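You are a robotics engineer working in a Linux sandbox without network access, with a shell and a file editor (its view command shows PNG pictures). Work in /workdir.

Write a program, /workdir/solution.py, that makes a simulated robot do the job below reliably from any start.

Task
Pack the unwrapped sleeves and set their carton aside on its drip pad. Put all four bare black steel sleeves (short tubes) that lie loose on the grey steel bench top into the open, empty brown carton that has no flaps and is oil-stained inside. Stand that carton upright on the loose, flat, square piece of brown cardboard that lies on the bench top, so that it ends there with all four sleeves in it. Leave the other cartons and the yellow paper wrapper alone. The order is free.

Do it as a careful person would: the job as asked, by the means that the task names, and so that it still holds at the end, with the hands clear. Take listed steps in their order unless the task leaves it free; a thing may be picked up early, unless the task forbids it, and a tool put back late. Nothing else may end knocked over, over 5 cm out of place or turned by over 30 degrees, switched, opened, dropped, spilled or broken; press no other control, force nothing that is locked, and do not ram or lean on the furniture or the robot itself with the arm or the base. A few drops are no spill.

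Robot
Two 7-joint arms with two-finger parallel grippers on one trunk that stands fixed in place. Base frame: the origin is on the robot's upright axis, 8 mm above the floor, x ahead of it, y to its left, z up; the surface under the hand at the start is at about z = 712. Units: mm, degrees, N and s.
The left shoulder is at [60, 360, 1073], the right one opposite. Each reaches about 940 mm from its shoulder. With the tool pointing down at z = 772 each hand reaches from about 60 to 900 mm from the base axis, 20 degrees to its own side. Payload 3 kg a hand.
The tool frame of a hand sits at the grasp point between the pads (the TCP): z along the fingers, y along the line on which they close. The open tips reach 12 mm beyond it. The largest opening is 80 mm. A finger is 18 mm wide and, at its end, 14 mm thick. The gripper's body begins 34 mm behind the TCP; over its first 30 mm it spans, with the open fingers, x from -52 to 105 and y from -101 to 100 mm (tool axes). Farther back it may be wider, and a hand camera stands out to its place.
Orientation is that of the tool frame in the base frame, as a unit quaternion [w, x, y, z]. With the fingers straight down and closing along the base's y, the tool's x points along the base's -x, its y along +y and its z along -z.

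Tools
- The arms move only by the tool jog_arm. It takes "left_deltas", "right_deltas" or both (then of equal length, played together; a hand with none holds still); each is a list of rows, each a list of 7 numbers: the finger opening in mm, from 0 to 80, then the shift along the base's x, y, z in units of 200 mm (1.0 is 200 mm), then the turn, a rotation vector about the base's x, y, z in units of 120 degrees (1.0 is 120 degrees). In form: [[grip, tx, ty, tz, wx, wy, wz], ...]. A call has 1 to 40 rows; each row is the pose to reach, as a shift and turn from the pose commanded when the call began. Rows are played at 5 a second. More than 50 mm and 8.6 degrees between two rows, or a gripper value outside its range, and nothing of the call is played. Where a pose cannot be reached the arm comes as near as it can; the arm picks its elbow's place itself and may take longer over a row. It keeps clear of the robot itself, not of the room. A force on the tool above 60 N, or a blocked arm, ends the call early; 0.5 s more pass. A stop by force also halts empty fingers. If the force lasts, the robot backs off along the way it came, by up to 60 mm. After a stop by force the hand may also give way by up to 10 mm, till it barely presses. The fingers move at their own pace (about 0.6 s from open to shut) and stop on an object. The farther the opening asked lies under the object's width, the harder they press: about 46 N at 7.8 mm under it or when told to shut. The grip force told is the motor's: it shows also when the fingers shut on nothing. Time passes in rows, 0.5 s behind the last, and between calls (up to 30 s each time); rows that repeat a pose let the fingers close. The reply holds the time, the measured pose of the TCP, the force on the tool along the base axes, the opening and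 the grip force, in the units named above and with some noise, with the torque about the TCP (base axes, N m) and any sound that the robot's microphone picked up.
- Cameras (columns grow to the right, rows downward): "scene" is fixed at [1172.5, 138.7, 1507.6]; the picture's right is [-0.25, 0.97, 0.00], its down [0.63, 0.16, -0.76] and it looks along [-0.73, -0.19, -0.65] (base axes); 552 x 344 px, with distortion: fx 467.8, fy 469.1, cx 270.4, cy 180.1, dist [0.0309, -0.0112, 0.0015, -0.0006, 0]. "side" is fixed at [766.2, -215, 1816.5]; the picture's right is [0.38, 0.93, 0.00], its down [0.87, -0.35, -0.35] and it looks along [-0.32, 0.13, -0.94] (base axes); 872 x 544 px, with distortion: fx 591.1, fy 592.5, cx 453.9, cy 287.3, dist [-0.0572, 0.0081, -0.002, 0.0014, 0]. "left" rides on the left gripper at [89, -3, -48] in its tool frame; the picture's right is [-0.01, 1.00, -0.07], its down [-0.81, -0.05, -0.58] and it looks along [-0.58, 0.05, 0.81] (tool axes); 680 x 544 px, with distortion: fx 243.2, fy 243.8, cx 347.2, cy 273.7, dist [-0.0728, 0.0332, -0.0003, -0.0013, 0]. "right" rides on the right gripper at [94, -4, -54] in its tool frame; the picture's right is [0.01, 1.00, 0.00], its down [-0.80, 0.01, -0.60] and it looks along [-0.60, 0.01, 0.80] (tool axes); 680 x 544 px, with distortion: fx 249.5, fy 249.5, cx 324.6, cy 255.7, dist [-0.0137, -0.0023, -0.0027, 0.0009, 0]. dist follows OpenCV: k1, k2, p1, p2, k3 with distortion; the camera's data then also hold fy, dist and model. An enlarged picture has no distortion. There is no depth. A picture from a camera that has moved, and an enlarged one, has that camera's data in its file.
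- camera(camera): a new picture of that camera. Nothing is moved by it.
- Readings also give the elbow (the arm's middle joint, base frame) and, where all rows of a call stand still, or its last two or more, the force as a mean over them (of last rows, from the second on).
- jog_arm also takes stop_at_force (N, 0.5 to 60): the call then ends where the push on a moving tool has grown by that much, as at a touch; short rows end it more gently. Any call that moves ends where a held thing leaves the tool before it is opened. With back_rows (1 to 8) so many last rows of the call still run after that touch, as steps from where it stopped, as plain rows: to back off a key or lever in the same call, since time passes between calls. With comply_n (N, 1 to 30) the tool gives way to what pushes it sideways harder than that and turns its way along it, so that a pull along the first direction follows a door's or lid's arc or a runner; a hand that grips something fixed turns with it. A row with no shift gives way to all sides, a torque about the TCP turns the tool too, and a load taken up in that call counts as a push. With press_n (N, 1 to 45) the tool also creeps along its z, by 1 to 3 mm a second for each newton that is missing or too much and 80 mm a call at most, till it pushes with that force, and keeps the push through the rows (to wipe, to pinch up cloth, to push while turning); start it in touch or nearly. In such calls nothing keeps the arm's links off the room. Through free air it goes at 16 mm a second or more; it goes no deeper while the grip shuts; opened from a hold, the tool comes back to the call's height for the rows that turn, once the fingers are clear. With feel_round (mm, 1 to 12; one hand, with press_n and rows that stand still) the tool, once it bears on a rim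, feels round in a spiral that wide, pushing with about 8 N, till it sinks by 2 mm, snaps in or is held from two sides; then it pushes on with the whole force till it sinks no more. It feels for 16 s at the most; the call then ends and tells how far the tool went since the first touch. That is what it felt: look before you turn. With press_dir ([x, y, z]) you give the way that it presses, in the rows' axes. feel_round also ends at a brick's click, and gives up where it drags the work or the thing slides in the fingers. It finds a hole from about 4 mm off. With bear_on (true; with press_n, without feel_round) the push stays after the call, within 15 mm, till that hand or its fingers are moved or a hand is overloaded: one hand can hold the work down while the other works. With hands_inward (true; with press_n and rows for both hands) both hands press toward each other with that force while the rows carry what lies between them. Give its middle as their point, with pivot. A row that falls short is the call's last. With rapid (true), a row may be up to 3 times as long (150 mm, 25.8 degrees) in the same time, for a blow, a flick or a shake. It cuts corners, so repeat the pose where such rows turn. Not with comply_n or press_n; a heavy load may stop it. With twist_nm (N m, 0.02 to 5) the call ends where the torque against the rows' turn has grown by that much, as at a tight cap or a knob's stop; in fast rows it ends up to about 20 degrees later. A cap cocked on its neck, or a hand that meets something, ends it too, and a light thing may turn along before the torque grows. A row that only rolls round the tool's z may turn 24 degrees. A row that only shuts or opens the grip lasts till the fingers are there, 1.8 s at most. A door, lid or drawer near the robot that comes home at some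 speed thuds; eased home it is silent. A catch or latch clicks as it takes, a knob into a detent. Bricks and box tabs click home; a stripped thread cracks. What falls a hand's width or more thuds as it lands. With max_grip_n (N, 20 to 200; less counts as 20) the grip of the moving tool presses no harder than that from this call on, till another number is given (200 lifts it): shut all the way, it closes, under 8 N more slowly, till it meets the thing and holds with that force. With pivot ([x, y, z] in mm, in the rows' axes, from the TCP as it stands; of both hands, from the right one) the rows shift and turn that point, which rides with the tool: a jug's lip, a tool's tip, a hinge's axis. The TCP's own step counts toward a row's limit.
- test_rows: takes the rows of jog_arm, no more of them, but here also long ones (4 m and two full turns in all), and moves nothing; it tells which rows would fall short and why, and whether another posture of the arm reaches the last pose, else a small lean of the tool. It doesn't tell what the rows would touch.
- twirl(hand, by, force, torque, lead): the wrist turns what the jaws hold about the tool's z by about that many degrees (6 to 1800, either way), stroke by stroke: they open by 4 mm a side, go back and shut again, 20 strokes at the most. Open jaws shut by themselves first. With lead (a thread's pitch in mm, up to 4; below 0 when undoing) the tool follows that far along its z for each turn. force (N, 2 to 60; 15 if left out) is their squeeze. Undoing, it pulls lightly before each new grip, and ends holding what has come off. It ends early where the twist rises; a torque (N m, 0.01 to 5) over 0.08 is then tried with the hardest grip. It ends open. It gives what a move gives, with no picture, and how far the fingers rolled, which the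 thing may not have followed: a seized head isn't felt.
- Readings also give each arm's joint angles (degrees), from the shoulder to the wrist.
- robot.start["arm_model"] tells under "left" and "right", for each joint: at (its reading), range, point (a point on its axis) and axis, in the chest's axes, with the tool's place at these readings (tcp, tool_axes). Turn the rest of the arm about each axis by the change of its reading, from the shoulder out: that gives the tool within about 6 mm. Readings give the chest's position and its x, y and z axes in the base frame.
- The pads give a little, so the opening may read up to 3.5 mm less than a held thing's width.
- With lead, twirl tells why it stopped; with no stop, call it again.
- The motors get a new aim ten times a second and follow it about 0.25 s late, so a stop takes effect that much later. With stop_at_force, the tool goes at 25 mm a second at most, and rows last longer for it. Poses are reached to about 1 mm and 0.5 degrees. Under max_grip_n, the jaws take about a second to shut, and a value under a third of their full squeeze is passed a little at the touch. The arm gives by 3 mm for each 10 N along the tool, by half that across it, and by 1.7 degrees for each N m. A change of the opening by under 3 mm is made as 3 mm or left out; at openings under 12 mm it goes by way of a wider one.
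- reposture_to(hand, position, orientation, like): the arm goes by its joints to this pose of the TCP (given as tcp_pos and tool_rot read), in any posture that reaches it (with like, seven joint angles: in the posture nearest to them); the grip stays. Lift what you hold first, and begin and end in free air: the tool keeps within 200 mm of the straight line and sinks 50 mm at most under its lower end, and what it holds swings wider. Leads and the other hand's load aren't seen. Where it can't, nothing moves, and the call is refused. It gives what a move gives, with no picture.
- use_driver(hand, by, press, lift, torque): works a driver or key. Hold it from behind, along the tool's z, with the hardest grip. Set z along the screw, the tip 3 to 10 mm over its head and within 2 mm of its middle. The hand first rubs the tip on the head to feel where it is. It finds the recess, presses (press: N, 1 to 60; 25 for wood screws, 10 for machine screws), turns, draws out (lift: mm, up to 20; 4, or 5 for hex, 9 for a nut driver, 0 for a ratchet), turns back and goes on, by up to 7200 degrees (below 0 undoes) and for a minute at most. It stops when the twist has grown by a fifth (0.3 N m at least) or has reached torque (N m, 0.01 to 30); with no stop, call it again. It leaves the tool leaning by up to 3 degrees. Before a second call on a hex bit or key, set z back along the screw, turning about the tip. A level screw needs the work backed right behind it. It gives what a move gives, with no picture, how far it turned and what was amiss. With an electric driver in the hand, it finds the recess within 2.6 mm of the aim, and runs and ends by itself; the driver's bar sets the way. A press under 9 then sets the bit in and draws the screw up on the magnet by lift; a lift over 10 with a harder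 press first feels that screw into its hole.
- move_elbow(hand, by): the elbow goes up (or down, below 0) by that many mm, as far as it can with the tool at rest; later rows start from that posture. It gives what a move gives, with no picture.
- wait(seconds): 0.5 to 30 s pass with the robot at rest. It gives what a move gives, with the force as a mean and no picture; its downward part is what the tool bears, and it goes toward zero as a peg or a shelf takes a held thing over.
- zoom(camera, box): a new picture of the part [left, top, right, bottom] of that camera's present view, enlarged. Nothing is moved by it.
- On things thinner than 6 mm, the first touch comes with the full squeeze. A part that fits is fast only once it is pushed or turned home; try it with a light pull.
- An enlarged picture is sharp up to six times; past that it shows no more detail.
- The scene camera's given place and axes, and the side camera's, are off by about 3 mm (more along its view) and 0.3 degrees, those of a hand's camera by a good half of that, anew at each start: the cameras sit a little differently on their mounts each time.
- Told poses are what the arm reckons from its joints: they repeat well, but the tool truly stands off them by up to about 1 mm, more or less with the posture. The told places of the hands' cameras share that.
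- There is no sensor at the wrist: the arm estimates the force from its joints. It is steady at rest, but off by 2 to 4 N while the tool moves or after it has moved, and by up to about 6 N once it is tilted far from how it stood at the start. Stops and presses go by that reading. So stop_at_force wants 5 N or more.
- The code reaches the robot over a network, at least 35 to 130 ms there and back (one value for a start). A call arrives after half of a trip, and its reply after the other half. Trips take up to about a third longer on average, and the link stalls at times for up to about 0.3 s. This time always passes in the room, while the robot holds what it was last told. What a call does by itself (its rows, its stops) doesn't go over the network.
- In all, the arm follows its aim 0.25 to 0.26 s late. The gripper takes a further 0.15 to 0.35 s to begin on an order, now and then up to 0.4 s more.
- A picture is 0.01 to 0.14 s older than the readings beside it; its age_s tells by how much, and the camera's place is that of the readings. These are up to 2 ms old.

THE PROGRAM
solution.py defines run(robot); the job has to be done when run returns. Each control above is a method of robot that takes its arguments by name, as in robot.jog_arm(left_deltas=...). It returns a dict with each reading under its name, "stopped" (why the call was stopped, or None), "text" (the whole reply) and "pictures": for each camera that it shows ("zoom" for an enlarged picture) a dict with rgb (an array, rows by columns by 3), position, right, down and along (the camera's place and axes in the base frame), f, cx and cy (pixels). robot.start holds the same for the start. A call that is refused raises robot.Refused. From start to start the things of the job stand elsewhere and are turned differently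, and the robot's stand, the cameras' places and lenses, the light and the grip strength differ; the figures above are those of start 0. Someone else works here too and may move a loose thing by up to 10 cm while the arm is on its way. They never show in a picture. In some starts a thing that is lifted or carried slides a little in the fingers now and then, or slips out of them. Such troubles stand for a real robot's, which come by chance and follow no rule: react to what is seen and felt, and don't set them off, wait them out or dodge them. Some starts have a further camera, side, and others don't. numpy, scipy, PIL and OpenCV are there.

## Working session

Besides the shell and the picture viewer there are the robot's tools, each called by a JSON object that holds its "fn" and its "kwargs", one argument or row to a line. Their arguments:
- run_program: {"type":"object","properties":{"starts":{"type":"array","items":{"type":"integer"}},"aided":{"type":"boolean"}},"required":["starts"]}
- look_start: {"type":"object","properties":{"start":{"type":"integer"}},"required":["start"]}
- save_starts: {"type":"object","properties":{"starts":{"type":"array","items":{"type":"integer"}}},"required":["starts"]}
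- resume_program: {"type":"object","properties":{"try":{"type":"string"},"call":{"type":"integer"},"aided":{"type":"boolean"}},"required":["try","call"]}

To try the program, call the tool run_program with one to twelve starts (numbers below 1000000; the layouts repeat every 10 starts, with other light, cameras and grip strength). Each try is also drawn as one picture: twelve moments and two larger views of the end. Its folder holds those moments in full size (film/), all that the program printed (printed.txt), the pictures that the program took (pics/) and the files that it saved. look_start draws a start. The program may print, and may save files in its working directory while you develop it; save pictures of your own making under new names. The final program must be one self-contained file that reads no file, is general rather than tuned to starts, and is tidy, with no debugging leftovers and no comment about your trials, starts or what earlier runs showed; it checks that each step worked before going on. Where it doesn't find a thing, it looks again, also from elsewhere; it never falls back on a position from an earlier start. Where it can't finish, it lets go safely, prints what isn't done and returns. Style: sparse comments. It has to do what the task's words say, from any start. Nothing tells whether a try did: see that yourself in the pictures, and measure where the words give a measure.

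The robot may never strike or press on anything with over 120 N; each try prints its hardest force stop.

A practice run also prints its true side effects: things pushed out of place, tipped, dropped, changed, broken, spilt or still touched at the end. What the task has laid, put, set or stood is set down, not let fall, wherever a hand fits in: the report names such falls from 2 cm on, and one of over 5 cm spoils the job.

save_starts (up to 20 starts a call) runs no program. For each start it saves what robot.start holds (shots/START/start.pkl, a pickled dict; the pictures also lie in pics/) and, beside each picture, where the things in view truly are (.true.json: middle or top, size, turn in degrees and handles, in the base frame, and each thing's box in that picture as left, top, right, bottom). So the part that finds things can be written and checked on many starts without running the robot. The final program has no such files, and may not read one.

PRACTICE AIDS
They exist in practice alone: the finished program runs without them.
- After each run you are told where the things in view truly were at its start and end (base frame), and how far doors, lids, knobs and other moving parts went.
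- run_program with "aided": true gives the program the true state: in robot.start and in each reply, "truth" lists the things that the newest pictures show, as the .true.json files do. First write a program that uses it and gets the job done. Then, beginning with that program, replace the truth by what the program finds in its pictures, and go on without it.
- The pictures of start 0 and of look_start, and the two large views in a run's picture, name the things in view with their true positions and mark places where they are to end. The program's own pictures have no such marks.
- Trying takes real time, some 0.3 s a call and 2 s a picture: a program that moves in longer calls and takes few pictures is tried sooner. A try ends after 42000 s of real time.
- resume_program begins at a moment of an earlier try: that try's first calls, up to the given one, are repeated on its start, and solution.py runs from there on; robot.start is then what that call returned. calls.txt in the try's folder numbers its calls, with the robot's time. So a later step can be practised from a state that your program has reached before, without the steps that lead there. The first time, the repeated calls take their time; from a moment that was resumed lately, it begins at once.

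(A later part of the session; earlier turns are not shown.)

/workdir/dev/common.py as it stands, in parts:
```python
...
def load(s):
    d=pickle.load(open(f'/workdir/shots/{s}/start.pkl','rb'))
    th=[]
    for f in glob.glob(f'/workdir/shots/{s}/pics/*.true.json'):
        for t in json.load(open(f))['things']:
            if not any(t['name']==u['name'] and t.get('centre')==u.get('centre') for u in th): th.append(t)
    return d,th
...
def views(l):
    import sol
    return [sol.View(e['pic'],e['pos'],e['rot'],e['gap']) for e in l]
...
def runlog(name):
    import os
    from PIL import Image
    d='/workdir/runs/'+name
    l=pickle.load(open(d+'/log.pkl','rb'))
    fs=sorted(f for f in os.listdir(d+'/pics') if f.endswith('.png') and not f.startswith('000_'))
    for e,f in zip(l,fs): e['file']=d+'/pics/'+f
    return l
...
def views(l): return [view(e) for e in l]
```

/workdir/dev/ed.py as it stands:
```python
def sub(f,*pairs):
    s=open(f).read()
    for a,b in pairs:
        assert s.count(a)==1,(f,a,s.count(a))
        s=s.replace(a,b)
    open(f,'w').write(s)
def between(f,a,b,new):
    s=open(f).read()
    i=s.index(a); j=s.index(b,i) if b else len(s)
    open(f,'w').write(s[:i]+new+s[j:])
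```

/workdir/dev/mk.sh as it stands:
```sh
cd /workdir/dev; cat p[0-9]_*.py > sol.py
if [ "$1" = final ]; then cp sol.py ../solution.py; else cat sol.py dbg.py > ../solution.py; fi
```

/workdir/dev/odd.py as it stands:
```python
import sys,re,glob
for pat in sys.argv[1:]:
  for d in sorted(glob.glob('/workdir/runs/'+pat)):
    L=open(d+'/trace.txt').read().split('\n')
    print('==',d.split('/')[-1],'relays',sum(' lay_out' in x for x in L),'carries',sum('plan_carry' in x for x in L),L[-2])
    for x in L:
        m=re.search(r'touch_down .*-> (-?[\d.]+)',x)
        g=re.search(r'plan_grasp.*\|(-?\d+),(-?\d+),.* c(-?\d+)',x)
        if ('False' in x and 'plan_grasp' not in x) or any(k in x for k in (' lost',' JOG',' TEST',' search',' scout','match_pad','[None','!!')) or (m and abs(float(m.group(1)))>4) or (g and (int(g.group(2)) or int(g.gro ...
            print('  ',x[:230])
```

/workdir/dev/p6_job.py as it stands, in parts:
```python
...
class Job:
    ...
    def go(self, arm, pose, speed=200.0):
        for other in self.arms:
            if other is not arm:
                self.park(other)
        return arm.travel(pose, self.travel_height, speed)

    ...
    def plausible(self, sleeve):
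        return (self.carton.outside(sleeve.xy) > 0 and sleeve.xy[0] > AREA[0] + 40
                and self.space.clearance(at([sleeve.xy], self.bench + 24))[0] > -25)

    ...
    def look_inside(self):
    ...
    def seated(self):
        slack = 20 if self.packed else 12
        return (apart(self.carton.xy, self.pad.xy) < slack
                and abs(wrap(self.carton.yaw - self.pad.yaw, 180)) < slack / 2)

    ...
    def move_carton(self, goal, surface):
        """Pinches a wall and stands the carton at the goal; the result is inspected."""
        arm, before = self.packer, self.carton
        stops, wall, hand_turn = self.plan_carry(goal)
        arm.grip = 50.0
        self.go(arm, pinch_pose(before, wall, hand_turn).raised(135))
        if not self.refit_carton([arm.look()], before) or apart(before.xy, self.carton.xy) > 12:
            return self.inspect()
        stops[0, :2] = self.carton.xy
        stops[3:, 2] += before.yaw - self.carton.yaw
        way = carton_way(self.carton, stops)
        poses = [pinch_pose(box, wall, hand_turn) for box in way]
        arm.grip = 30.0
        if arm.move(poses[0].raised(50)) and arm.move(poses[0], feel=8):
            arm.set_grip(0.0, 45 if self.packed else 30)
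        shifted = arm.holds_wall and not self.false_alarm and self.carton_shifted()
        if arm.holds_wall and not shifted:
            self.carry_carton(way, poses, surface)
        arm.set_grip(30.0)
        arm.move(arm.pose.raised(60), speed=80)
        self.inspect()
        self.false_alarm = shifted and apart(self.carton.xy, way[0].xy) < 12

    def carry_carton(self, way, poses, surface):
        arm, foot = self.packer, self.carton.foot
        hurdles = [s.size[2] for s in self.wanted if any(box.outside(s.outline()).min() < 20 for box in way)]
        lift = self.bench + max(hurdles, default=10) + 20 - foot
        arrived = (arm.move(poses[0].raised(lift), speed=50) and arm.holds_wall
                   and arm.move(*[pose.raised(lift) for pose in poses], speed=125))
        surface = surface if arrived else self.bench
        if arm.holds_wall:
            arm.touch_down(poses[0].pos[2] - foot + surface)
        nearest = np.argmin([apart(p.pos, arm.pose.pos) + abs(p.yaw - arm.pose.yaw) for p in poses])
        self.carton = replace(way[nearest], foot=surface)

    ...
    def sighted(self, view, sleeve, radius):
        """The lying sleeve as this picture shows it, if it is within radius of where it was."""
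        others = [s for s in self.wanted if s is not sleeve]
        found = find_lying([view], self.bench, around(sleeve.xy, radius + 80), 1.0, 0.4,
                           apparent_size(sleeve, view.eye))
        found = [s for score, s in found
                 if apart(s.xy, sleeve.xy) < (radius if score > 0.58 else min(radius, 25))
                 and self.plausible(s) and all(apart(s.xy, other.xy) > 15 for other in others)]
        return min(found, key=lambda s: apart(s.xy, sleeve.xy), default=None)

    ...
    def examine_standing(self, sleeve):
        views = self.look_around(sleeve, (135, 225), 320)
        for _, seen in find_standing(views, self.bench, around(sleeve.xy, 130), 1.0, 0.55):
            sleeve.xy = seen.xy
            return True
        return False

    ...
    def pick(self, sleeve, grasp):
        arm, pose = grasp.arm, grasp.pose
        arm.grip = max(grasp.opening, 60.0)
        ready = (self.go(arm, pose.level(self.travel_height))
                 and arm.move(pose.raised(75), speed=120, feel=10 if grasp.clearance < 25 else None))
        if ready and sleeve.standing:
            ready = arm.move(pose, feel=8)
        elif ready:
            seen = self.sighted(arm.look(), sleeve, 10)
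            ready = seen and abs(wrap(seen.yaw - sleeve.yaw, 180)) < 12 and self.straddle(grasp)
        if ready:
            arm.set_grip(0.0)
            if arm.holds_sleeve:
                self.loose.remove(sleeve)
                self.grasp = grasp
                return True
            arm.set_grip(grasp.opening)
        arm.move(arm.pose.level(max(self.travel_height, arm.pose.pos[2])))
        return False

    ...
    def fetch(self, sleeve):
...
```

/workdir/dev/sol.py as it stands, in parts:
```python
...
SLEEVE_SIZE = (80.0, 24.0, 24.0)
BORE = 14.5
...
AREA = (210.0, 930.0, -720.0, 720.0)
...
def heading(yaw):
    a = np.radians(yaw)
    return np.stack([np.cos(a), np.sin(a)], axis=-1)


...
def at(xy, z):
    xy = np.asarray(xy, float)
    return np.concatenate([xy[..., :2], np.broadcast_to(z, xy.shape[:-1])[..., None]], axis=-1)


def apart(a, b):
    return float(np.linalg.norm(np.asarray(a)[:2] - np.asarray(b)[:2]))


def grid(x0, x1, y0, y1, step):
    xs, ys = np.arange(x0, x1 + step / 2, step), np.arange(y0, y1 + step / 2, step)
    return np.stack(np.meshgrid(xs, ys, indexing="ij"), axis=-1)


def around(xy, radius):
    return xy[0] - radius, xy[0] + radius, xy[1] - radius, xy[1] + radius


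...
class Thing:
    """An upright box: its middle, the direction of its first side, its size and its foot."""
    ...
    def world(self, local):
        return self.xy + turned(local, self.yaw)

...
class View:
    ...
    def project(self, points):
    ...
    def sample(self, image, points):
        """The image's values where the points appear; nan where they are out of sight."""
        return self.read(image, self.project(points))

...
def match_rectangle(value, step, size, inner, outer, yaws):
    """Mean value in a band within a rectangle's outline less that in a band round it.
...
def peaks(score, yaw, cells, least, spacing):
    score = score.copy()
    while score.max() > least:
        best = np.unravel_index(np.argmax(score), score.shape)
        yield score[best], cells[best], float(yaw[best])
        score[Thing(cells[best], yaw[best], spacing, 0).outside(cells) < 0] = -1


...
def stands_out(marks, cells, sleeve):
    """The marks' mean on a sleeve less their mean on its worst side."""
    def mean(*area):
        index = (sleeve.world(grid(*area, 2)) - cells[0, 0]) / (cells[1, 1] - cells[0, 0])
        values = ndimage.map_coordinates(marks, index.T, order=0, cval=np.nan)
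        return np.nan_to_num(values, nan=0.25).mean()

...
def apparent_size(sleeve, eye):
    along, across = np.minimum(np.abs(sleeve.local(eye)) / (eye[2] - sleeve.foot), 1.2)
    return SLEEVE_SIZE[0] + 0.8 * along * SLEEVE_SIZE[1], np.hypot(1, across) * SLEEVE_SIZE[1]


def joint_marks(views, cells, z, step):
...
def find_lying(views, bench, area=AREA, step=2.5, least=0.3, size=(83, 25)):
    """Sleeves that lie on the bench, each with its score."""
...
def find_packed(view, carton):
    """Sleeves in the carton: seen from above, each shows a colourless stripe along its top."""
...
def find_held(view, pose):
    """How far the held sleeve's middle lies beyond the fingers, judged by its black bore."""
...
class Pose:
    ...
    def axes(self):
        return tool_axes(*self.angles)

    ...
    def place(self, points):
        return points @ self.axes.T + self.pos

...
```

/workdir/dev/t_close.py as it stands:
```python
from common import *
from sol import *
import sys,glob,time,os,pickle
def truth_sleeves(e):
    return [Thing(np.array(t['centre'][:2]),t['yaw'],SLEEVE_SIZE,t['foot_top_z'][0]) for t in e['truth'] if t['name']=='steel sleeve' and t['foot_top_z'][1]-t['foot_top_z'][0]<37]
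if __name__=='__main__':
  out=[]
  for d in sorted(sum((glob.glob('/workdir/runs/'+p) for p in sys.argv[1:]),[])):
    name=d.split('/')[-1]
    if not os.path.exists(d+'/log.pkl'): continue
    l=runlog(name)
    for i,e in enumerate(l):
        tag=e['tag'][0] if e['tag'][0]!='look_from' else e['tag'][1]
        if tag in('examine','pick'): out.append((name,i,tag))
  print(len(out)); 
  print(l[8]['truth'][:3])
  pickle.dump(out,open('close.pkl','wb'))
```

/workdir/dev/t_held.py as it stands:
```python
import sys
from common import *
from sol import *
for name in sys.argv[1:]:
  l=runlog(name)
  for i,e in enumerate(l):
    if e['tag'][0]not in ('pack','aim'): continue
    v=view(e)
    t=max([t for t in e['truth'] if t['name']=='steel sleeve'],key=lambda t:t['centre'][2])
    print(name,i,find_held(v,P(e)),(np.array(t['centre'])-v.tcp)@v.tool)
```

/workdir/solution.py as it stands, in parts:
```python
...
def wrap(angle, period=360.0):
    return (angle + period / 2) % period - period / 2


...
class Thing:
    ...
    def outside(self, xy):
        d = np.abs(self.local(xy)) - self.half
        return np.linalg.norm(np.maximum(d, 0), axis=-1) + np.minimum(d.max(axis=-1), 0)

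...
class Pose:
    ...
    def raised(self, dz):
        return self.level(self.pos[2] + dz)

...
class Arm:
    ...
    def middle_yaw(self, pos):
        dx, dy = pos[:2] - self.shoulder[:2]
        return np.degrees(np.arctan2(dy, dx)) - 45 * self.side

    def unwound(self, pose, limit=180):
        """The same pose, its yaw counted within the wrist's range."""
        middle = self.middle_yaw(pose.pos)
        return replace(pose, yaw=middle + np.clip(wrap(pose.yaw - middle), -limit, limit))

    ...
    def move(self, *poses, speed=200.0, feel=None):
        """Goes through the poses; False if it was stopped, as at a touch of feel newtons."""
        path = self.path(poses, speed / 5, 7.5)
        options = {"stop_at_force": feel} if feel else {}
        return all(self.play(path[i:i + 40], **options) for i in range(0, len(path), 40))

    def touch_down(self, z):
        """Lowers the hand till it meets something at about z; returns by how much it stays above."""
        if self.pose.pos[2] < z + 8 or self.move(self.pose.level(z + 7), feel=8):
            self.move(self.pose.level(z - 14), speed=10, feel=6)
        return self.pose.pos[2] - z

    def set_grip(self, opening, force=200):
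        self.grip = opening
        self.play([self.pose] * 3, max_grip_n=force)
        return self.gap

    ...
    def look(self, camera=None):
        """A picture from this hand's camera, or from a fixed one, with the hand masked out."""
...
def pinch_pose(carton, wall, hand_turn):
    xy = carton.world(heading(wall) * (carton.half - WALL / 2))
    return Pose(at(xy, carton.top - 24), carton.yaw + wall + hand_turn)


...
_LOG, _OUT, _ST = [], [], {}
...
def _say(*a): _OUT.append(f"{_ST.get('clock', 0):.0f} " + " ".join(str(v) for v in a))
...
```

```bash
cd /workdir/dev && cat > t_ev3.py <<'E'
from t_close import *
out=pickle.load(open('cands.pkl','rb'))
for kind in ('examine','pick'):
    TR=[];FA=[]
    for name,i,tag,C,T in out:
        if tag!=kind: continue
        C=np.array(C).reshape(-1,15); sc=(C[:,6]+np.minimum(C[:,9],C[:,10])-C[:,12])/2
        e=runlog(name)[i]
        if T:
            t=min(T,key=lambda t:apart(t.xy,e['pos']))
            if abs(t.foot-e['bench'])<8:
              k=[k for k,c in enumerate(C) if apart(c,t.xy)<30]
              if k: k=max(k,key=lambda k:sc[k]); TR.append((sc[k],name,i,C[k]))
              else: print('MISSED',name,i,t.xy)
        FA+=[(s,name,i,c) for s,c in zip(sc,C) if np.hypot(c[3],c[4])>45 and c[0]>250]
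    TR.sort(key=lambda r:r[0]); FA.sort(key=lambda r:-r[0])
    E=np.array([r[3][3:6] for r in TR]); print(kind,len(TR),np.percentile(abs(E),[50,95,100],axis=0))
    for r in TR[:10]: print(' T %.2f'%r[0],*r[1:])
    for r in FA[:8]: print(' F %.2f'%r[0],*r[1:])
E
python t_ev3.py
```

```text
examine 126 [[ 1.33  1.41  1.  ]
 [ 2.92  4.15  3.  ]
 [ 5.53 27.88 64.  ]]
 T 0.11 008_start45 39 [ 612.   -295.27  114.      5.53   27.88  -50.      0.31   -0.01    0.3     0.27    0.16    0.      0.25    0.02    0.03]
 T 0.13 008_start45 50 [ 617.   -296.27  114.      0.45   27.46  -50.      0.29   -0.02    0.29    0.27    0.13    0.      0.16    0.02    0.03]
 T 0.14 008_start45 28 [ 626.77 -250.11   48.      3.78  -19.6    64.      0.39    0.1     0.19    0.14    0.08    0.      0.19    0.06    0.18]
 T 0.53 009_start44 27 [526.52 473.9   66.     1.7    1.33   0.     0.74   0.49   0.74   0.56   0.7    0.     0.25   0.09   0.12]
 T 0.56 007_start38 12 [349.47 -49.82  12.     1.77   1.59   4.     0.69   0.65   0.8    0.72   0.75   0.     0.3    0.08   0.11]
 T 0.60 007_start31 22 [733.62 400.3  144.    -1.11  -1.22   1.     0.84   0.85   0.57   0.39   0.5    0.01   0.02   0.06   0.07]
 T 0.63 007_start31 20 [733.62 400.3  144.    -1.11  -1.22   1.     0.82   0.86   0.6    0.47   0.55   0.01   0.03   0.09   0.09]
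 T 0.64 007_start34 23 [525.53 475.57  66.     0.58  -0.26   0.     0.79   0.95   0.66   0.49   0.64   0.     0.01   0.09   0.12]
 T 0.64 007_start38 24 [667.03 316.32  12.     1.53  -2.99   2.     0.77   0.78   0.8    0.76   0.73   0.     0.22   0.12   0.13]
 T 0.65 007_start31 21 [733.9  401.12 144.    -0.85  -2.04   1.     0.85   0.87   0.6    0.51   0.45   0.     0.01   0.01   0.13]
 F 0.46 008_start40 18 [ 461.21  325.9   118.   -177.92   32.92   -9.      0.73   -0.02    0.44    0.4     0.36    0.06    0.16    0.      0.  ]
 F 0.37 006_start30 57 [ 293.07   12.46   90.   -381.34  109.91  -47.      0.59    0.08    0.66    0.62    0.57    0.4     0.43    0.      0.04]
 F 0.37 007_start37 19 [648.6  489.97  98.   -64.62  91.94 -42.     0.4    0.05   0.44   0.4    0.44   0.01   0.07   0.01   0.04]
 F 0.36 008_start40 28 [474.81 330.33  50.   106.28 230.7   56.     0.63   0.37   0.37   0.32   0.29   0.01   0.19   0.     0.  ]
 F 0.36 006_start30 23 [ 298.9   -60.21   80.   -327.51   60.74  -57.      0.63    0.23    0.65    0.63    0.57    0.41    0.49    0.      0.1 ]
 F 0.35 007_start33 23 [ 687.95  450.44   88.      4.08 -187.39  -17.      0.34    0.      0.41    0.4     0.38    0.      0.      0.01    0.09]
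 F 0.35 007_start33 19 [272.65 -76.19 178.    -2.86 180.21  77.     0.64   0.7    0.2    0.1    0.21   0.     0.05   0.     0.12]
 F 0.34 006_start30 23 [ 304.9  -368.21  118.   -113.07 -160.42  -19.      0.68    0.65    0.19    0.12    0.18    0.02    0.13    0.04    0.09]
pick 114 [[1.7  1.25 1.  ]
 [4.09 3.37 3.  ]
 [5.51 5.58 7.  ]]
 T 0.50 009_start48 7 [355.5  -53.    10.    -3.76   5.58   2.     0.57   0.01   0.63   0.48   0.6    0.05   0.06   0.08   0.14]
 T 0.52 007_start38 27 [665.05 315.8   12.    -0.51  -3.16   2.     0.78   0.72   0.7    0.63   0.56   0.     0.3    0.06   0.09]
 T 0.55 007_start31 19 [720.7  360.25 140.     4.04   3.51  -7.     0.6    0.49   0.68   0.56   0.64   0.01   0.07   0.16   0.38]
 T 0.55 009_start44 30 [523.83 473.66  66.     3.02  -1.03   0.     0.73   0.55   0.67   0.59   0.56   0.     0.19   0.07   0.2 ]
 T 0.57 007_start32 26 [661.03 368.54  26.     3.14  -2.92   3.     0.7    0.78   0.63   0.53   0.61   0.01   0.09   0.1    0.13]
 T 0.60 008_start40 7 [445.99 319.02   2.    -1.01   0.06   0.     0.75   0.75   0.82   0.75   0.83   0.01   0.3    0.04   0.16]
 T 0.61 008_start49 25 [448.05 308.8   14.     0.23  -4.32   3.     0.71   0.46   0.66   0.64   0.53   0.01   0.02   0.03   0.08]
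 T 0.63 008_start47 15 [354.78 180.23  18.     0.46   0.66  -1.     0.73   0.64   0.82   0.81   0.75   0.03   0.21   0.04   0.04]
 T 0.64 007_start38 13 [351.45 -49.3   12.    -0.27   1.35   4.     0.62   0.61   0.79   0.75   0.75   0.     0.09   0.04   0.06]
 T 0.64 007_start32 20 [575.   289.    12.    -3.74   1.74   1.     0.72   0.85   0.67   0.65   0.58   0.01   0.02   0.06   0.12]
 F 0.40 007_start34 26 [624.63 487.82  98.   -50.92  85.3   32.     0.44   0.08   0.5    0.39   0.5    0.01   0.03   0.02   0.12]
 F 0.38 009_start44 30 [623.83 489.66  96.    71.34  63.83   6.     0.41   0.03   0.51   0.37   0.52   0.     0.01   0.01   0.11]
 F 0.36 009_start48 7 [302.5   11.    70.    39.82 -65.18  62.     0.57   0.62   0.43   0.33   0.35   0.09   0.19   0.03   0.09]
 F 0.32 008_start40 29 [272.14 171.11  60.   -78.64  51.17  66.     0.47   0.64   0.28   0.21   0.21   0.02   0.03   0.04   0.06]
 F 0.31 009_start41 20 [669.   287.5   26.     7.77  92.69  59.     0.33   0.     0.3    0.3    0.3    0.     0.     0.19   0.3 ]
 F 0.31 007_start39 24 [380.26 249.01  92.   -77.72 -50.09  81.     0.5    0.56   0.3    0.26   0.26   0.1    0.14   0.02   0.05]
 F 0.27 006_start30 20 [284.57 164.25  68.   -65.57  45.65  74.     0.44   0.6    0.26   0.14   0.17   0.02   0.03   0.02   0.05]
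 F 0.26 009_start44 32 [ 312.69 -141.17  118.     86.1   -95.01   37.      0.48    0.41    0.12    0.1     0.11    0.05    0.07    0.05    0.09]
```

```bash
cd /workdir/dev && python - <<'E'
from ed import *
between('p3_sleeve.py','def stands_out(','def apparent_size(','''def streak_marks(view, points):
    """Near 1 where streaks run along the first axis of the millimetre grid of points."""
    along, across = np.abs(np.gradient(view.sample(cv2.GaussianBlur(view.grey, (0, 0), 0.7), points)))
    return np.clip((across - 2 * along - 0.01) / 0.03, 0, 1)


def merged(views, points, marker, *options):
    """The views' marks at the points, weighted by how steeply each looks down on them."""
    total, weight = 0.0, 1e-9
    for view in views:
        marks = marker(view, points, *options)
        steep = (view.eye[2] - points[..., 2]) / np.linalg.norm(points - view.eye, axis=-1)
        share = np.isfinite(marks) * (steep > (0.54 if len(views) > 2 else 0.42)) * steep ** 4
        total, weight = total + share * np.nan_to_num(marks), weight + share
    return np.where(weight > 0.01, total / weight, np.nan)


def streakiness(views, sleeve):
    """How far streaks run along all parts of the sleeve and stop at both its ends."""
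    local = grid(-64, 64, -12, 12, 1)
    marks = np.nan_to_num(merged(views, at(sleeve.world(local), sleeve.foot + 12), streak_marks), nan=0.25)
    x, y = np.moveaxis(local, -1, 0)
    parts = [(np.abs(x) < 34) & part for part in (x < -10, x > 10, y < 0, y > 0)]
    return min(marks[part].mean() for part in parts) - max(marks[x < -50].mean(), marks[x > 50].mean())


def bore_scores(view, middles, axes, margin):
    """How much darker it is inside than outside a bore's rim round each middle, in the axes' plane."""
    ring = heading(np.arange(0, 360, 15)) @ axes
    image = cv2.GaussianBlur(view.grey, (0, 0), 0.8)
    rim, bore = (cv2.remap(image, view.project(middles[:, None] + radius * ring).astype(np.float32),
                           None, cv2.INTER_LINEAR) for radius in (BORE / 2 + margin, BORE / 2 - margin))
    return np.tanh(rim - bore).mean(axis=1)


''')
between('p3_sleeve.py','def joint_marks(','def find_packed(','''def find_lying(views, bench, area=AREA, step=2.5, least=0.36, size=(83, 25)):
    """Sleeves that lie on the bench, each with its score."""
    cells = grid(*area, step)
    marks = merged(views, at(cells, bench + SLEEVE_SIZE[2] / 2), steel_marks, step)
    score, yaw = match_rectangle(marks, step, size, (-9, 0), (0, 12), np.arange(0, 180, 2 * step))
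    for match, xy, angle in peaks(score, yaw, cells, 0.28, (130, 40)):
        sleeve = Thing(xy, angle, SLEEVE_SIZE, bench)
        match = (match + streakiness(views, sleeve)) / 2
        if match > least:
            yield match, sleeve


def find_standing(views, bench, area=AREA, step=2.5, least=0.4):
    """Sleeves that stand on end, each with its score; this takes views from several sides."""
    cells = grid(*area, step)
    marks = np.minimum(*(merged(views, at(cells, bench + h * SLEEVE_SIZE[0]), steel_marks, step)
                         for h in (0.15, 0.85)))
    score, yaw = match_rectangle(marks, step, (22, 22), (-12, -2), (5, 15), [0.0])
    for match, xy, _ in peaks(score, yaw, cells, least, (60, 60)):
        tops = at(grid(*around(xy, 9), 1).reshape(-1, 2), bench + SLEEVE_SIZE[0])
        nearest = sorted(views, key=lambda view: apart(view.eye, xy))[:2]
        print('  ', xy, round(match, 2), [[round(float(bore_scores(view, tops, np.eye(3)[:2], m).max()), 2) for view in nearest] for m in (1.5, 2.5)])
        yield 0.75 * match, Thing(xy, 0.0, SLEEVE_SIZE[::-1], bench)


''')
between('p3_sleeve.py','def find_held(','class Space','''def find_held(view, pose):
    """How far the held sleeve's middle lies beyond the fingers, judged by its black bore."""
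    ends = np.stack(np.meshgrid(np.arange(0, 75.0), np.arange(-2, 2.1, 0.5), np.arange(-10, 12, 0.5)),
                    axis=-1).reshape(-1, 3)
    score = bore_scores(view, pose.place(ends), pose.axes.T[1:], 0.7)
    return SLEEVE_SIZE[0] / 2 - ends[np.argmax(score), 0] if score.max() > 0.55 else None


''')
E
sh mk.sh; grep -n "pic" ../runs/008_start40/trace.txt | sed -n 1,24p | cut -c1-100; cat > t_st.py <<'E'
from common import *
from sol import *
import sys,glob,time,os
for d in sorted(sum((glob.glob('/workdir/runs/'+p) for p in sys.argv[1:]),[])):
    name=d.split('/')[-1]; l=runlog(name)
    if len(l)<8: continue
    tag=[e['tag'][0] if e['tag'][0]!='look_from' else e['tag'][1] for e in l]
    i=0
    while i<min(len(l),110):
        n={'overview':6,'look_around':2}.get(tag[i],1)
        if n>1:
            b=l[min(max(i,7),len(l)-1)]['bench']; V=views(l[i:i+n]); print(name,i,n)
            if n==6: list(find_standing(V,b,least=0.5))
            else: list(find_standing(V,b,around((V[0].eye+V[1].eye)/2+(120,0,0),130),1.0,0.5))
        i+=n
E
python t_st.py '008_start40' 009_start50 '007_start3[1-5]' | grep -v '^ *$' | head -120
```

```text
1:4   pic0 c3 l overview s(447,319,724,2,t0) e(558,-23,769,-178,t0) s(345,112,724,-6,t0) s(644,166,7
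2:9   pic1 c5 l overview
3:12   pic2 c7 l overview
4:20   pic3 c10 r overview
5:25   pic4 c12 r overview
6:29   pic5 c14 r overview
12:40   pic6 c17 l examine
17:50   pic7 c23 l pick
20:59 pick  -> True 
23:76   pic8 c34 l overview s(464,320,752,159,t90)
24:82   pic9 c36 l overview
25:84   pic10 c38 l overview
26:92   pic11 c41 r overview
27:98   pic12 c43 r overview
28:101   pic13 c45 r overview
35:108   pic14 c48 r move_carton
37:116   pic15 c52 r carton_shifted e(559,-23,770,-178,t0)
40:137   pic16 c60 r corner_views e(542,-350,774,-92,t0)
41:143   pic17 c62 r corner_views
45:148   pic18 c64 r examine
49:153   pic19 c68 r pick
53:162 pick  -> True 
54:168   pic20 c74 r aim s(516,-333,932,-42,t0)
59:188   pic21 c84 r look_inside s(493,-338,735,-42,t0)
007_start31 0 6
   [570. 420.] 0.54 [[0.26, 0.3], [0.37, 0.41]]
   [335. 655.] 0.54 [[0.32, 0.0], [0.5, 0.0]]
007_start31 44 6
   [335.  662.5] 0.54 [[0.34, 0.05], [0.53, 0.08]]
   [327.5 697.5] 0.51 [[0.43, 0.05], [0.58, 0.07]]
007_start32 0 6
   [337.5 640. ] 0.52 [[0.36, 0.06], [0.54, 0.09]]
007_start33 0 6
   [405. 310.] 0.7 [[0.22, 0.09], [0.29, 0.13]]
   [360. 300.] 0.63 [[0.22, 0.01], [0.29, 0.01]]
007_start34 0 6
   [317.5 302.5] 0.7 [[0.37, 0.01], [0.48, 0.01]]
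   [315. 255.] 0.65 [[0.37, 0.01], [0.43, 0.01]]
   [822.5 -57.5] 0.55 [[0.31, 0.28], [0.38, 0.35]]
   [812.5 110. ] 0.51 [[0.1, 0.05], [0.13, 0.07]]
007_start35 0 6
   [ 395.  -167.5] 0.58 [[0.21, 0.03], [0.28, 0.04]]
008_start40 0 6
   [652.5 130. ] 0.59 [[0.18, 0.15], [0.26, 0.19]]
   [655.  167.5] 0.53 [[0.31, 0.19], [0.43, 0.24]]
   [415.  312.5] 0.52 [[0.2, 0.01], [0.25, 0.01]]
008_start40 8 6
   [462.5 320. ] 0.82 [[0.71, 0.53], [0.88, 0.75]]
   [652.5 132.5] 0.62 [[0.22, 0.16], [0.3, 0.2]]
   [655.  167.5] 0.52 [[0.3, 0.22], [0.41, 0.25]]
008_start40 32 2
   [464.25 320.45] 0.92 [[0.81, 0.83], [0.94, 0.95]]
009_start50 0 6
   [655.  172.5] 0.57 [[0.35, 0.29], [0.47, 0.34]]
   [652.5 135. ] 0.57 [[0.16, 0.17], [0.22, 0.2]]
   [ 312.5 -245. ] 0.54 [[0.32, 0.18], [0.42, 0.25]]
   [415. 315.] 0.5 [[0.23, 0.01], [0.27, 0.02]]
009_start50 26 2
009_start50 28 2
009_start50 30 2
009_start50 36 2
009_start50 38 2
009_start50 40 2
009_start50 42 2
009_start50 44 2
009_start50 46 2
009_start50 48 2
   [ 521.6 -222.5] 0.59 [[0.11, 0.03], [0.13, 0.05]]
009_start50 55 2
009_start50 67 6
   [ 275.  -562.5] 0.63 [[0.34, 0.17], [0.48, 0.24]]
   [832.5  55. ] 0.53 [[0.16, 0.1], [0.23, 0.16]]
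009_start50 73 6
   [ 862.5 -112.5] 0.59 [[0.13, 0.02], [0.19, 0.02]]
009_start50 80 2
009_start50 82 2
   [ 821.25 -112.4 ] 0.56 [[0.22, 0.12], [0.27, 0.17]]
009_start50 84 2
009_start50 86 2
009_start50 88 6
   [ 275.  -557.5] 0.59 [[0.41, 0.16], [0.53, 0.23]]
   [832.5  55. ] 0.53 [[0.17, 0.1], [0.23, 0.16]]
009_start50 94 6
009_start50 101 2
009_start50 103 2
009_start50 105 2
009_start50 107 6
   [ 275. -555.] 0.61 [[0.38, 0.17], [0.52, 0.24]]
```

```bash
cd /workdir/dev && python - <<'E'
from ed import *
between('p3_sleeve.py',"        print('  ', xy",'def find_packed(','''        bore = np.mean([bore_scores(view, tops, np.eye(3)[:2], 2.5).max() for view in nearest])
        if bore > 0.55:
            yield bore, Thing(xy, 0.0, SLEEVE_SIZE[::-1], bench)


''')
sub('p3_sleeve.py',("    for match, xy, _ in peaks(score, yaw, cells, least, (60, 60)):","    for _, xy, _ in peaks(score, yaw, cells, 0.45, (60, 60)):"),
 ("def find_standing(views, bench, area=AREA, step=2.5, least=0.4):","def find_standing(views, bench, area=AREA, step=2.5):"))
sub('p6_job.py',("around(sleeve.xy, 130), 1.0, 0.55)","around(sleeve.xy, 130), 1.0)"),
 ("around(sleeve.xy, radius + 80), 1.0, 0.4,","around(sleeve.xy, radius + 80), 1.0, 0.38,"),
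 ("(radius if score > 0.58 else","(radius if score > 0.47 else"),
 ("seen = self.sighted(arm.look(), sleeve, 10)","seen = self.sighted(arm.look(), sleeve, 12)"),
 ("abs(wrap(seen.yaw - sleeve.yaw, 180)) < 12 and","abs(wrap(seen.yaw - sleeve.yaw, 180)) < 14 and"),
 ("""        return (self.carton.outside(sleeve.xy) > 0 and sleeve.xy[0] > AREA[0] + 40
""","""        x, y = sleeve.xy
        return (AREA[0] + 60 < x < AREA[1] - 60 and AREA[2] + 80 < y < AREA[3] - 80
                and self.carton.outside(sleeve.xy) > 0
"""))
E
cat >> mis.py <<'E'
def m_tilt(job):
    job.move_carton(job.pad, job.pad.top)
    while len(job.packed) < 4: job.fetch(min(job.wanted, key=lambda s: apart(s.xy, job.middle)))
    arm = job.packer
    for wall in (0, 180):
        p = min((arm.unwound(pinch_pose(job.carton, wall, h)) for h in (90, -90)), key=lambda p: abs(p.yaw - arm.middle_yaw(p.pos)))
        arm.grip = 30.; job.go(arm, p.raised(50)); arm.move(p, feel=8); arm.set_grip(0.)
        s = np.sign(heading(p.yaw + 90) @ (job.carton.xy - p.pos[:2]))
        for lift, roll in ((15, 0), (30, 0), (50, 0), (50, 6), (25, 6)):
            arm.move(replace(p.raised(lift), roll=s * roll), speed=50); arm.look()
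            _say("!! lift", lift, roll, arm.gap, arm.readings[arm.name + "_ft_torque"], arm.readings[arm.name + "_wrist_force"], arm.readings[arm.name + "_gripper_force"], [(t["tilt"], t["foot_top_z"]) for t in _ST["truth"] if t["name"] == "empty carton"], job.pad.top)
        arm.move(p.raised(8), speed=30); arm.touch_down(p.pos[2]); arm.set_grip(30.); arm.move(p.raised(60)); job.look_inside()
    return True
E
sh mk.sh; (cat mis.py; echo "MISCHIEF={2:m_tilt,3:m_tilt}") >> ../solution.py; python t_held.py 2>&1 | tail -5
```

```text
(no output)
```

{"fn": "run_program", "kwargs": {
  "starts": [52,53],
  "aided": true
}}

```text
start 52: the program ran to its end; ended at 461 s after 230 calls; force stops 0; side effects: none; picture: runs/010_start52/film.png
truly, at the start (base frame, mm): steel sleeve middle [571.0, 101.0, 733.0], turned 95.0 degrees; empty carton middle [533.0, -107.0, 779.0], turned -4.0 degrees; steel sleeve middle [657.0, 370.0, 733.0], turned 23.0 degrees; steel sleeve middle [667.0, 142.0, 733.0], turned -172.0 degrees; steel sleeve middle [571.0, 290.0, 733.0], turned -169.0 degrees; cardboard pad middle [482.0, -372.0, 724.0], turned -114.0 degrees; flapped carton near flap middle [801.0, -67.0, 815.0], turned to 186.0 degrees (shut 0.0, open 186.0); flapped carton right flap middle [943.0, -192.0, 828.0], turned to 178.0 degrees (shut 0.0, open 178.0); crumpled plastic bag middle [956.0, -91.0, 843.0]
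truly, at the end (base frame, mm): steel sleeve middle [532.0, -391.0, 744.0], turned -177.0 degrees; empty carton middle [484.0, -370.0, 784.0], turned -24.0 degrees; steel sleeve middle [441.0, -348.0, 744.0], turned 156.0 degrees; steel sleeve middle [519.0, -307.0, 744.0], turned -68.0 degrees; steel sleeve middle [480.0, -450.0, 744.0], turned 14.0 degrees; cardboard pad middle [482.0, -372.0, 724.0], turned -114.0 degrees
truly, parts that move: flapped carton near flap turns from 0 (shut) to 186 (open) degrees: 186 at the start, 186 to 186 on the way, 186 at the end; flapped carton right flap turns from 0 (shut) to 178 (open) degrees: 178 at the start, 178 to 178 on the way, 178 at the end; flapped carton left flap turns from 0 (shut) to 130 (open) degrees: 130 at the start, 130 to 130 on the way, 130 at the end
Done: the carton stands on its pad with all four sleeves in it.

start 53: the program ran to its end; ended at 397 s after 200 calls; force stops 0; side effects: none; picture: runs/010_start53/film.png
truly, at the start (base frame, mm): steel sleeve middle [386.0, 306.0, 732.0], turned -166.0 degrees; empty carton middle [408.0, -39.0, 777.0], turned 93.0 degrees; steel sleeve middle [508.0, 398.0, 732.0], turned 105.0 degrees; steel sleeve middle [550.0, 125.0, 732.0], turned 104.0 degrees; steel sleeve middle [586.0, 325.0, 732.0], turned 131.0 degrees; cardboard pad middle [409.0, -395.0, 722.0], turned 34.0 degrees; flapped carton near flap middle [744.0, -31.0, 814.0], turned to 186.0 degrees (shut 0.0, open 186.0); flapped carton right flap middle [882.0, -161.0, 827.0], turned to 178.0 degrees (shut 0.0, open 178.0); crumpled plastic bag middle [897.0, -60.0, 842.0]; flapped carton left flap middle [903.0, 53.0, 848.0], turned to 130.0 degrees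 (shut 0.0, open 130.0)
truly, at the end (base frame, mm): steel sleeve middle [464.0, -428.0, 743.0], turned 120.0 degrees; empty carton middle [415.0, -398.0, 782.0], turned 124.0 degrees; steel sleeve middle [390.0, -354.0, 743.0], turned 124.0 degrees; steel sleeve middle [375.0, -435.0, 743.0], turned -104.0 degrees; steel sleeve middle [486.0, -374.0, 743.0], turned 84.0 degrees; cardboard pad middle [414.0, -401.0, 722.0], turned 33.0 degrees
truly, parts that move: flapped carton near flap turns from 0 (shut) to 186 (open) degrees: 186 at the start, 186 to 186 on the way, 186 at the end; flapped carton right flap turns from 0 (shut) to 178 (open) degrees: 178 at the start, 178 to 178 on the way, 178 at the end; flapped carton left flap turns from 0 (shut) to 130 (open) degrees: 130 at the start, 130 to 130 on the way, 130 at the end
Done: the carton stands on its pad with all four sleeves in it.
```

```bash
cd /workdir/dev && grep -h '!!' ../runs/010_start5[23]/trace.txt; python odd.py '010*'; grep -n "c(4[01]" ../runs/010_start53/trace.txt | cut -c1-160
```

```text
377 !! lift 15 0 4.0 [0.16, 0.87, -0.07] [1.1, -0.2, -11.2] 50.3 [(3, [727.0, 851.0])] 727.7999240075866
378 !! lift 30 0 4.2 [0.19, 0.77, -0.01] [-0.8, -1.3, -9.1] 50.2 [(3, [741.0, 867.0])] 727.7999240075866
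380 !! lift 50 0 4.3 [0.01, 0.89, -0.06] [0.2, 0.2, -8.2] 49.6 [(3, [760.0, 886.0])] 727.7999240075866
380 !! lift 50 6 4.5 [0.19, 0.81, 0.02] [-1.3, -0.3, -10.2] 50.0 [(2, [772.0, 895.0])] 727.7999240075866
382 !! lift 25 6 4.5 [0.27, 0.73, 0.15] [-0.4, -1.5, -8.5] 50.2 [(2, [746.0, 869.0])] 727.7999240075866
402 !! lift 15 0 4.0 [0.12, -0.79, -0.11] [-1.4, -1.3, -8.3] 49.5 [(2, [724.0, 848.0])] 727.7999240075866
403 !! lift 30 0 4.2 [0.04, -0.72, 0.02] [0.2, 0.0, -9.4] 50.1 [(1, [750.0, 870.0])] 727.7999240075866
404 !! lift 50 0 4.2 [-0.07, -1.06, -0.15] [-2.1, 0.2, -8.8] 50.0 [(1, [770.0, 890.0])] 727.7999240075866
406 !! lift 50 6 4.5 [0.07, -0.79, -0.04] [-0.7, -0.4, -8.3] 50.4 [(4, [775.0, 903.0])] 727.7999240075866
407 !! lift 25 6 4.5 [0.08, -0.89, 0.09] [-1.6, -0.6, -8.3] 50.0 [(3, [746.0, 871.0])] 727.7999240075866
415 !! mischief done
340 !! lift 15 0 4.3 [0.42, 0.51, -0.08] [0.3, 1.2, -8.2] 44.1 [(4, [725.0, 856.0])] 726.7999071889915
342 !! lift 30 0 5.0 [0.57, 0.39, 0.05] [-1.4, 0.0, -9.0] 43.9 [(6, [734.0, 870.0])] 726.7999071889915
344 !! lift 50 0 5.0 [0.52, 0.44, -0.04] [-1.1, 0.5, -8.6] 44.1 [(7, [751.0, 889.0])] 726.7999071889915
344 !! lift 50 6 5.8 [0.6, 0.51, -0.12] [-1.1, -0.1, -8.4] 44.0 [(2, [765.0, 889.0])] 726.7999071889915
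346 !! lift 25 6 6.5 [0.63, 0.62, -0.03] [0.5, 0.2, -9.1] 43.8 [(4, [735.0, 865.0])] 726.7999071889915
368 !! lift 15 0 4.0 [-0.85, -0.54, -0.13] [-1.8, 0.0, -8.0] 43.8 [(1, [736.0, 856.0])] 726.7999071889915
369 !! lift 30 0 4.0 [-0.79, -0.47, -0.09] [-2.1, 0.8, -9.9] 43.7 [(1, [750.0, 870.0])] 726.7999071889915
370 !! lift 50 0 4.0 [-0.84, -0.39, -0.21] [-1.4, 1.1, -9.0] 44.4 [(1, [770.0, 890.0])] 726.7999071889915
371 !! lift 50 6 4.0 [-0.88, -0.33, -0.09] [-0.5, 0.6, -8.4] 43.8 [(4, [775.0, 904.0])] 726.7999071889915
373 !! lift 25 6 4.3 [-0.91, -0.53, 0.0] [-1.9, 0.9, -6.9] 43.8 [(4, [749.0, 878.0])] 726.7999071889915
381 !! mischief done
== 010_start52 relays 3 carries 2 cpu 63
   377 !! lift 15 0 4.0 [0.16, 0.87, -0.07] [1.1, -0.2, -11.2] 50.3 [(3, [727.0, 851.0])] 727.7999240075866
   378 !! lift 30 0 4.2 [0.19, 0.77, -0.01] [-0.8, -1.3, -9.1] 50.2 [(3, [741.0, 867.0])] 727.7999240075866
   380 !! lift 50 0 4.3 [0.01, 0.89, -0.06] [0.2, 0.2, -8.2] 49.6 [(3, [760.0, 886.0])] 727.7999240075866
   380 !! lift 50 6 4.5 [0.19, 0.81, 0.02] [-1.3, -0.3, -10.2] 50.0 [(2, [772.0, 895.0])] 727.7999240075866
   382 !! lift 25 6 4.5 [0.27, 0.73, 0.15] [-0.4, -1.5, -8.5] 50.2 [(2, [746.0, 869.0])] 727.7999240075866
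   402 !! lift 15 0 4.0 [0.12, -0.79, -0.11] [-1.4, -1.3, -8.3] 49.5 [(2, [724.0, 848.0])] 727.7999240075866
   403 !! lift 30 0 4.2 [0.04, -0.72, 0.02] [0.2, 0.0, -9.4] 50.1 [(1, [750.0, 870.0])] 727.7999240075866
   404 !! lift 50 0 4.2 [-0.07, -1.06, -0.15] [-2.1, 0.2, -8.8] 50.0 [(1, [770.0, 890.0])] 727.7999240075866
   406 !! lift 50 6 4.5 [0.07, -0.79, -0.04] [-0.7, -0.4, -8.3] 50.4 [(4, [775.0, 903.0])] 727.7999240075866
   407 !! lift 25 6 4.5 [0.08, -0.89, 0.09] [-1.6, -0.6, -8.3] 50.0 [(3, [746.0, 871.0])] 727.7999240075866
   415 !! mischief done
   427 carton_shifted  -> False 
== 010_start53 relays 2 carries 1 cpu 53
   43 carton_shifted  -> False 
   340 !! lift 15 0 4.3 [0.42, 0.51, -0.08] [0.3, 1.2, -8.2] 44.1 [(4, [725.0, 856.0])] 726.7999071889915
   342 !! lift 30 0 5.0 [0.57, 0.39, 0.05] [-1.4, 0.0, -9.0] 43.9 [(6, [734.0, 870.0])] 726.7999071889915
   344 !! lift 50 0 5.0 [0.52, 0.44, -0.04] [-1.1, 0.5, -8.6] 44.1 [(7, [751.0, 889.0])] 726.7999071889915
   344 !! lift 50 6 5.8 [0.6, 0.51, -0.12] [-1.1, -0.1, -8.4] 44.0 [(2, [765.0, 889.0])] 726.7999071889915
   346 !! lift 25 6 6.5 [0.63, 0.62, -0.03] [0.5, 0.2, -9.1] 43.8 [(4, [735.0, 865.0])] 726.7999071889915
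   368 !! lift 15 0 4.0 [-0.85, -0.54, -0.13] [-1.8, 0.0, -8.0] 43.8 [(1, [736.0, 856.0])] 726.7999071889915
   369 !! lift 30 0 4.0 [-0.79, -0.47, -0.09] [-2.1, 0.8, -9.9] 43.7 [(1, [750.0, 870.0])] 726.7999071889915
   370 !! lift 50 0 4.0 [-0.84, -0.39, -0.21] [-1.4, 1.1, -9.0] 44.4 [(1, [770.0, 890.0])] 726.7999071889915
   371 !! lift 50 6 4.0 [-0.88, -0.33, -0.09] [-0.5, 0.6, -8.4] 43.8 [(4, [775.0, 904.0])] 726.7999071889915
   373 !! lift 25 6 4.3 [-0.91, -0.53, 0.0] [-1.9, 0.9, -6.9] 43.8 [(4, [749.0, 878.0])] 726.7999071889915
   381 !! mischief done
   393 match_pad  -> <418,-404,124 z722> 
1:4   pic0 c3 l overview s(386,306,732,-166,t0) e(408,-39,777,93,t0) s(508,398,732,105,t0) s(550,125,732,104,t0) s(586,325,732,131,t0) c(409,-395,722,34,t0)
18:58   pic8 c29 r corner_views e(411,-394,782,125,t0) c(409,-393,722,34,t0)
37:114   pic13 c53 r look_inside e(409,-393,782,124,t0) s(377,-431,743,-106,t2) c(407,-393,722,34,t0)
84:244   pic23 c115 r look_inside s(434,-440,743,124,t0) e(411,-394,782,124,t0) s(378,-431,743,-106,t1) s(447,-356,743,74,t4) c(409,-393,722,33,t0)
117:340   pic30 c160 r m_tilt s(431,-435,747,124,t6) e(410,-393,790,124,t4) s(384,-346,755,124,t21) s(380,-428,750,-106,t26) s(476,-363,750,78,t166) c(408,-394,
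128:356   pic35 c175 r look_inside s(463,-427,743,120,t140) e(414,-396,782,123,t0) s(389,-353,743,124,t23) s(416,-444,743,-104,t179) s(485,-373,743,83,t180) c(4
131:368   pic36 c180 r m_tilt s(465,-429,757,120,t140) e(415,-398,796,124,t1) s(390,-355,756,124,t23) s(416,-446,757,-104,t173) s(487,-375,757,84,t179) c(416,-4
142:381   pic41 c195 r look_inside s(464,-428,743,120,t140) e(415,-398,782,124,t0) s(390,-354,743,124,t24) s(375,-435,743,-104,t25) s(486,-374,743,84,t180) c(41
```

```bash
cd /workdir/dev && python - <<'E'
from ed import *
sub('p6_job.py',("arm.set_grip(0.0, 45 if self.packed else 30)","arm.set_grip(0.0, 55 if self.packed else 30)"),
("""        lift = self.bench + max(hurdles, default=10) + 20 - foot
        arrived = (arm.move(poses[0].raised(lift), speed=50) and arm.holds_wall
                   and arm.move(*[pose.raised(lift) for pose in poses], speed=125))
""","""        lift = self.bench + max(hurdles, default=10 + 3 * len(self.packed)) + 20 - foot
        # A loaded carton sags on its far side, so the hand leans against that.
        lean = len(self.packed) * np.sign(heading(poses[0].yaw + 90) @ (way[0].xy - poses[0].pos[:2]))
        lifted = [replace(pose.raised(lift), roll=lean) for pose in poses]
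        arrived = arm.move(lifted[0], speed=50) and arm.holds_wall and arm.move(*lifted, speed=125)
"""),
("slack = 20 if self.packed else 12","slack = 24 if self.packed else 12"))
E
sh mk.sh; python -c "import sol"
```

```text
(no output)
```

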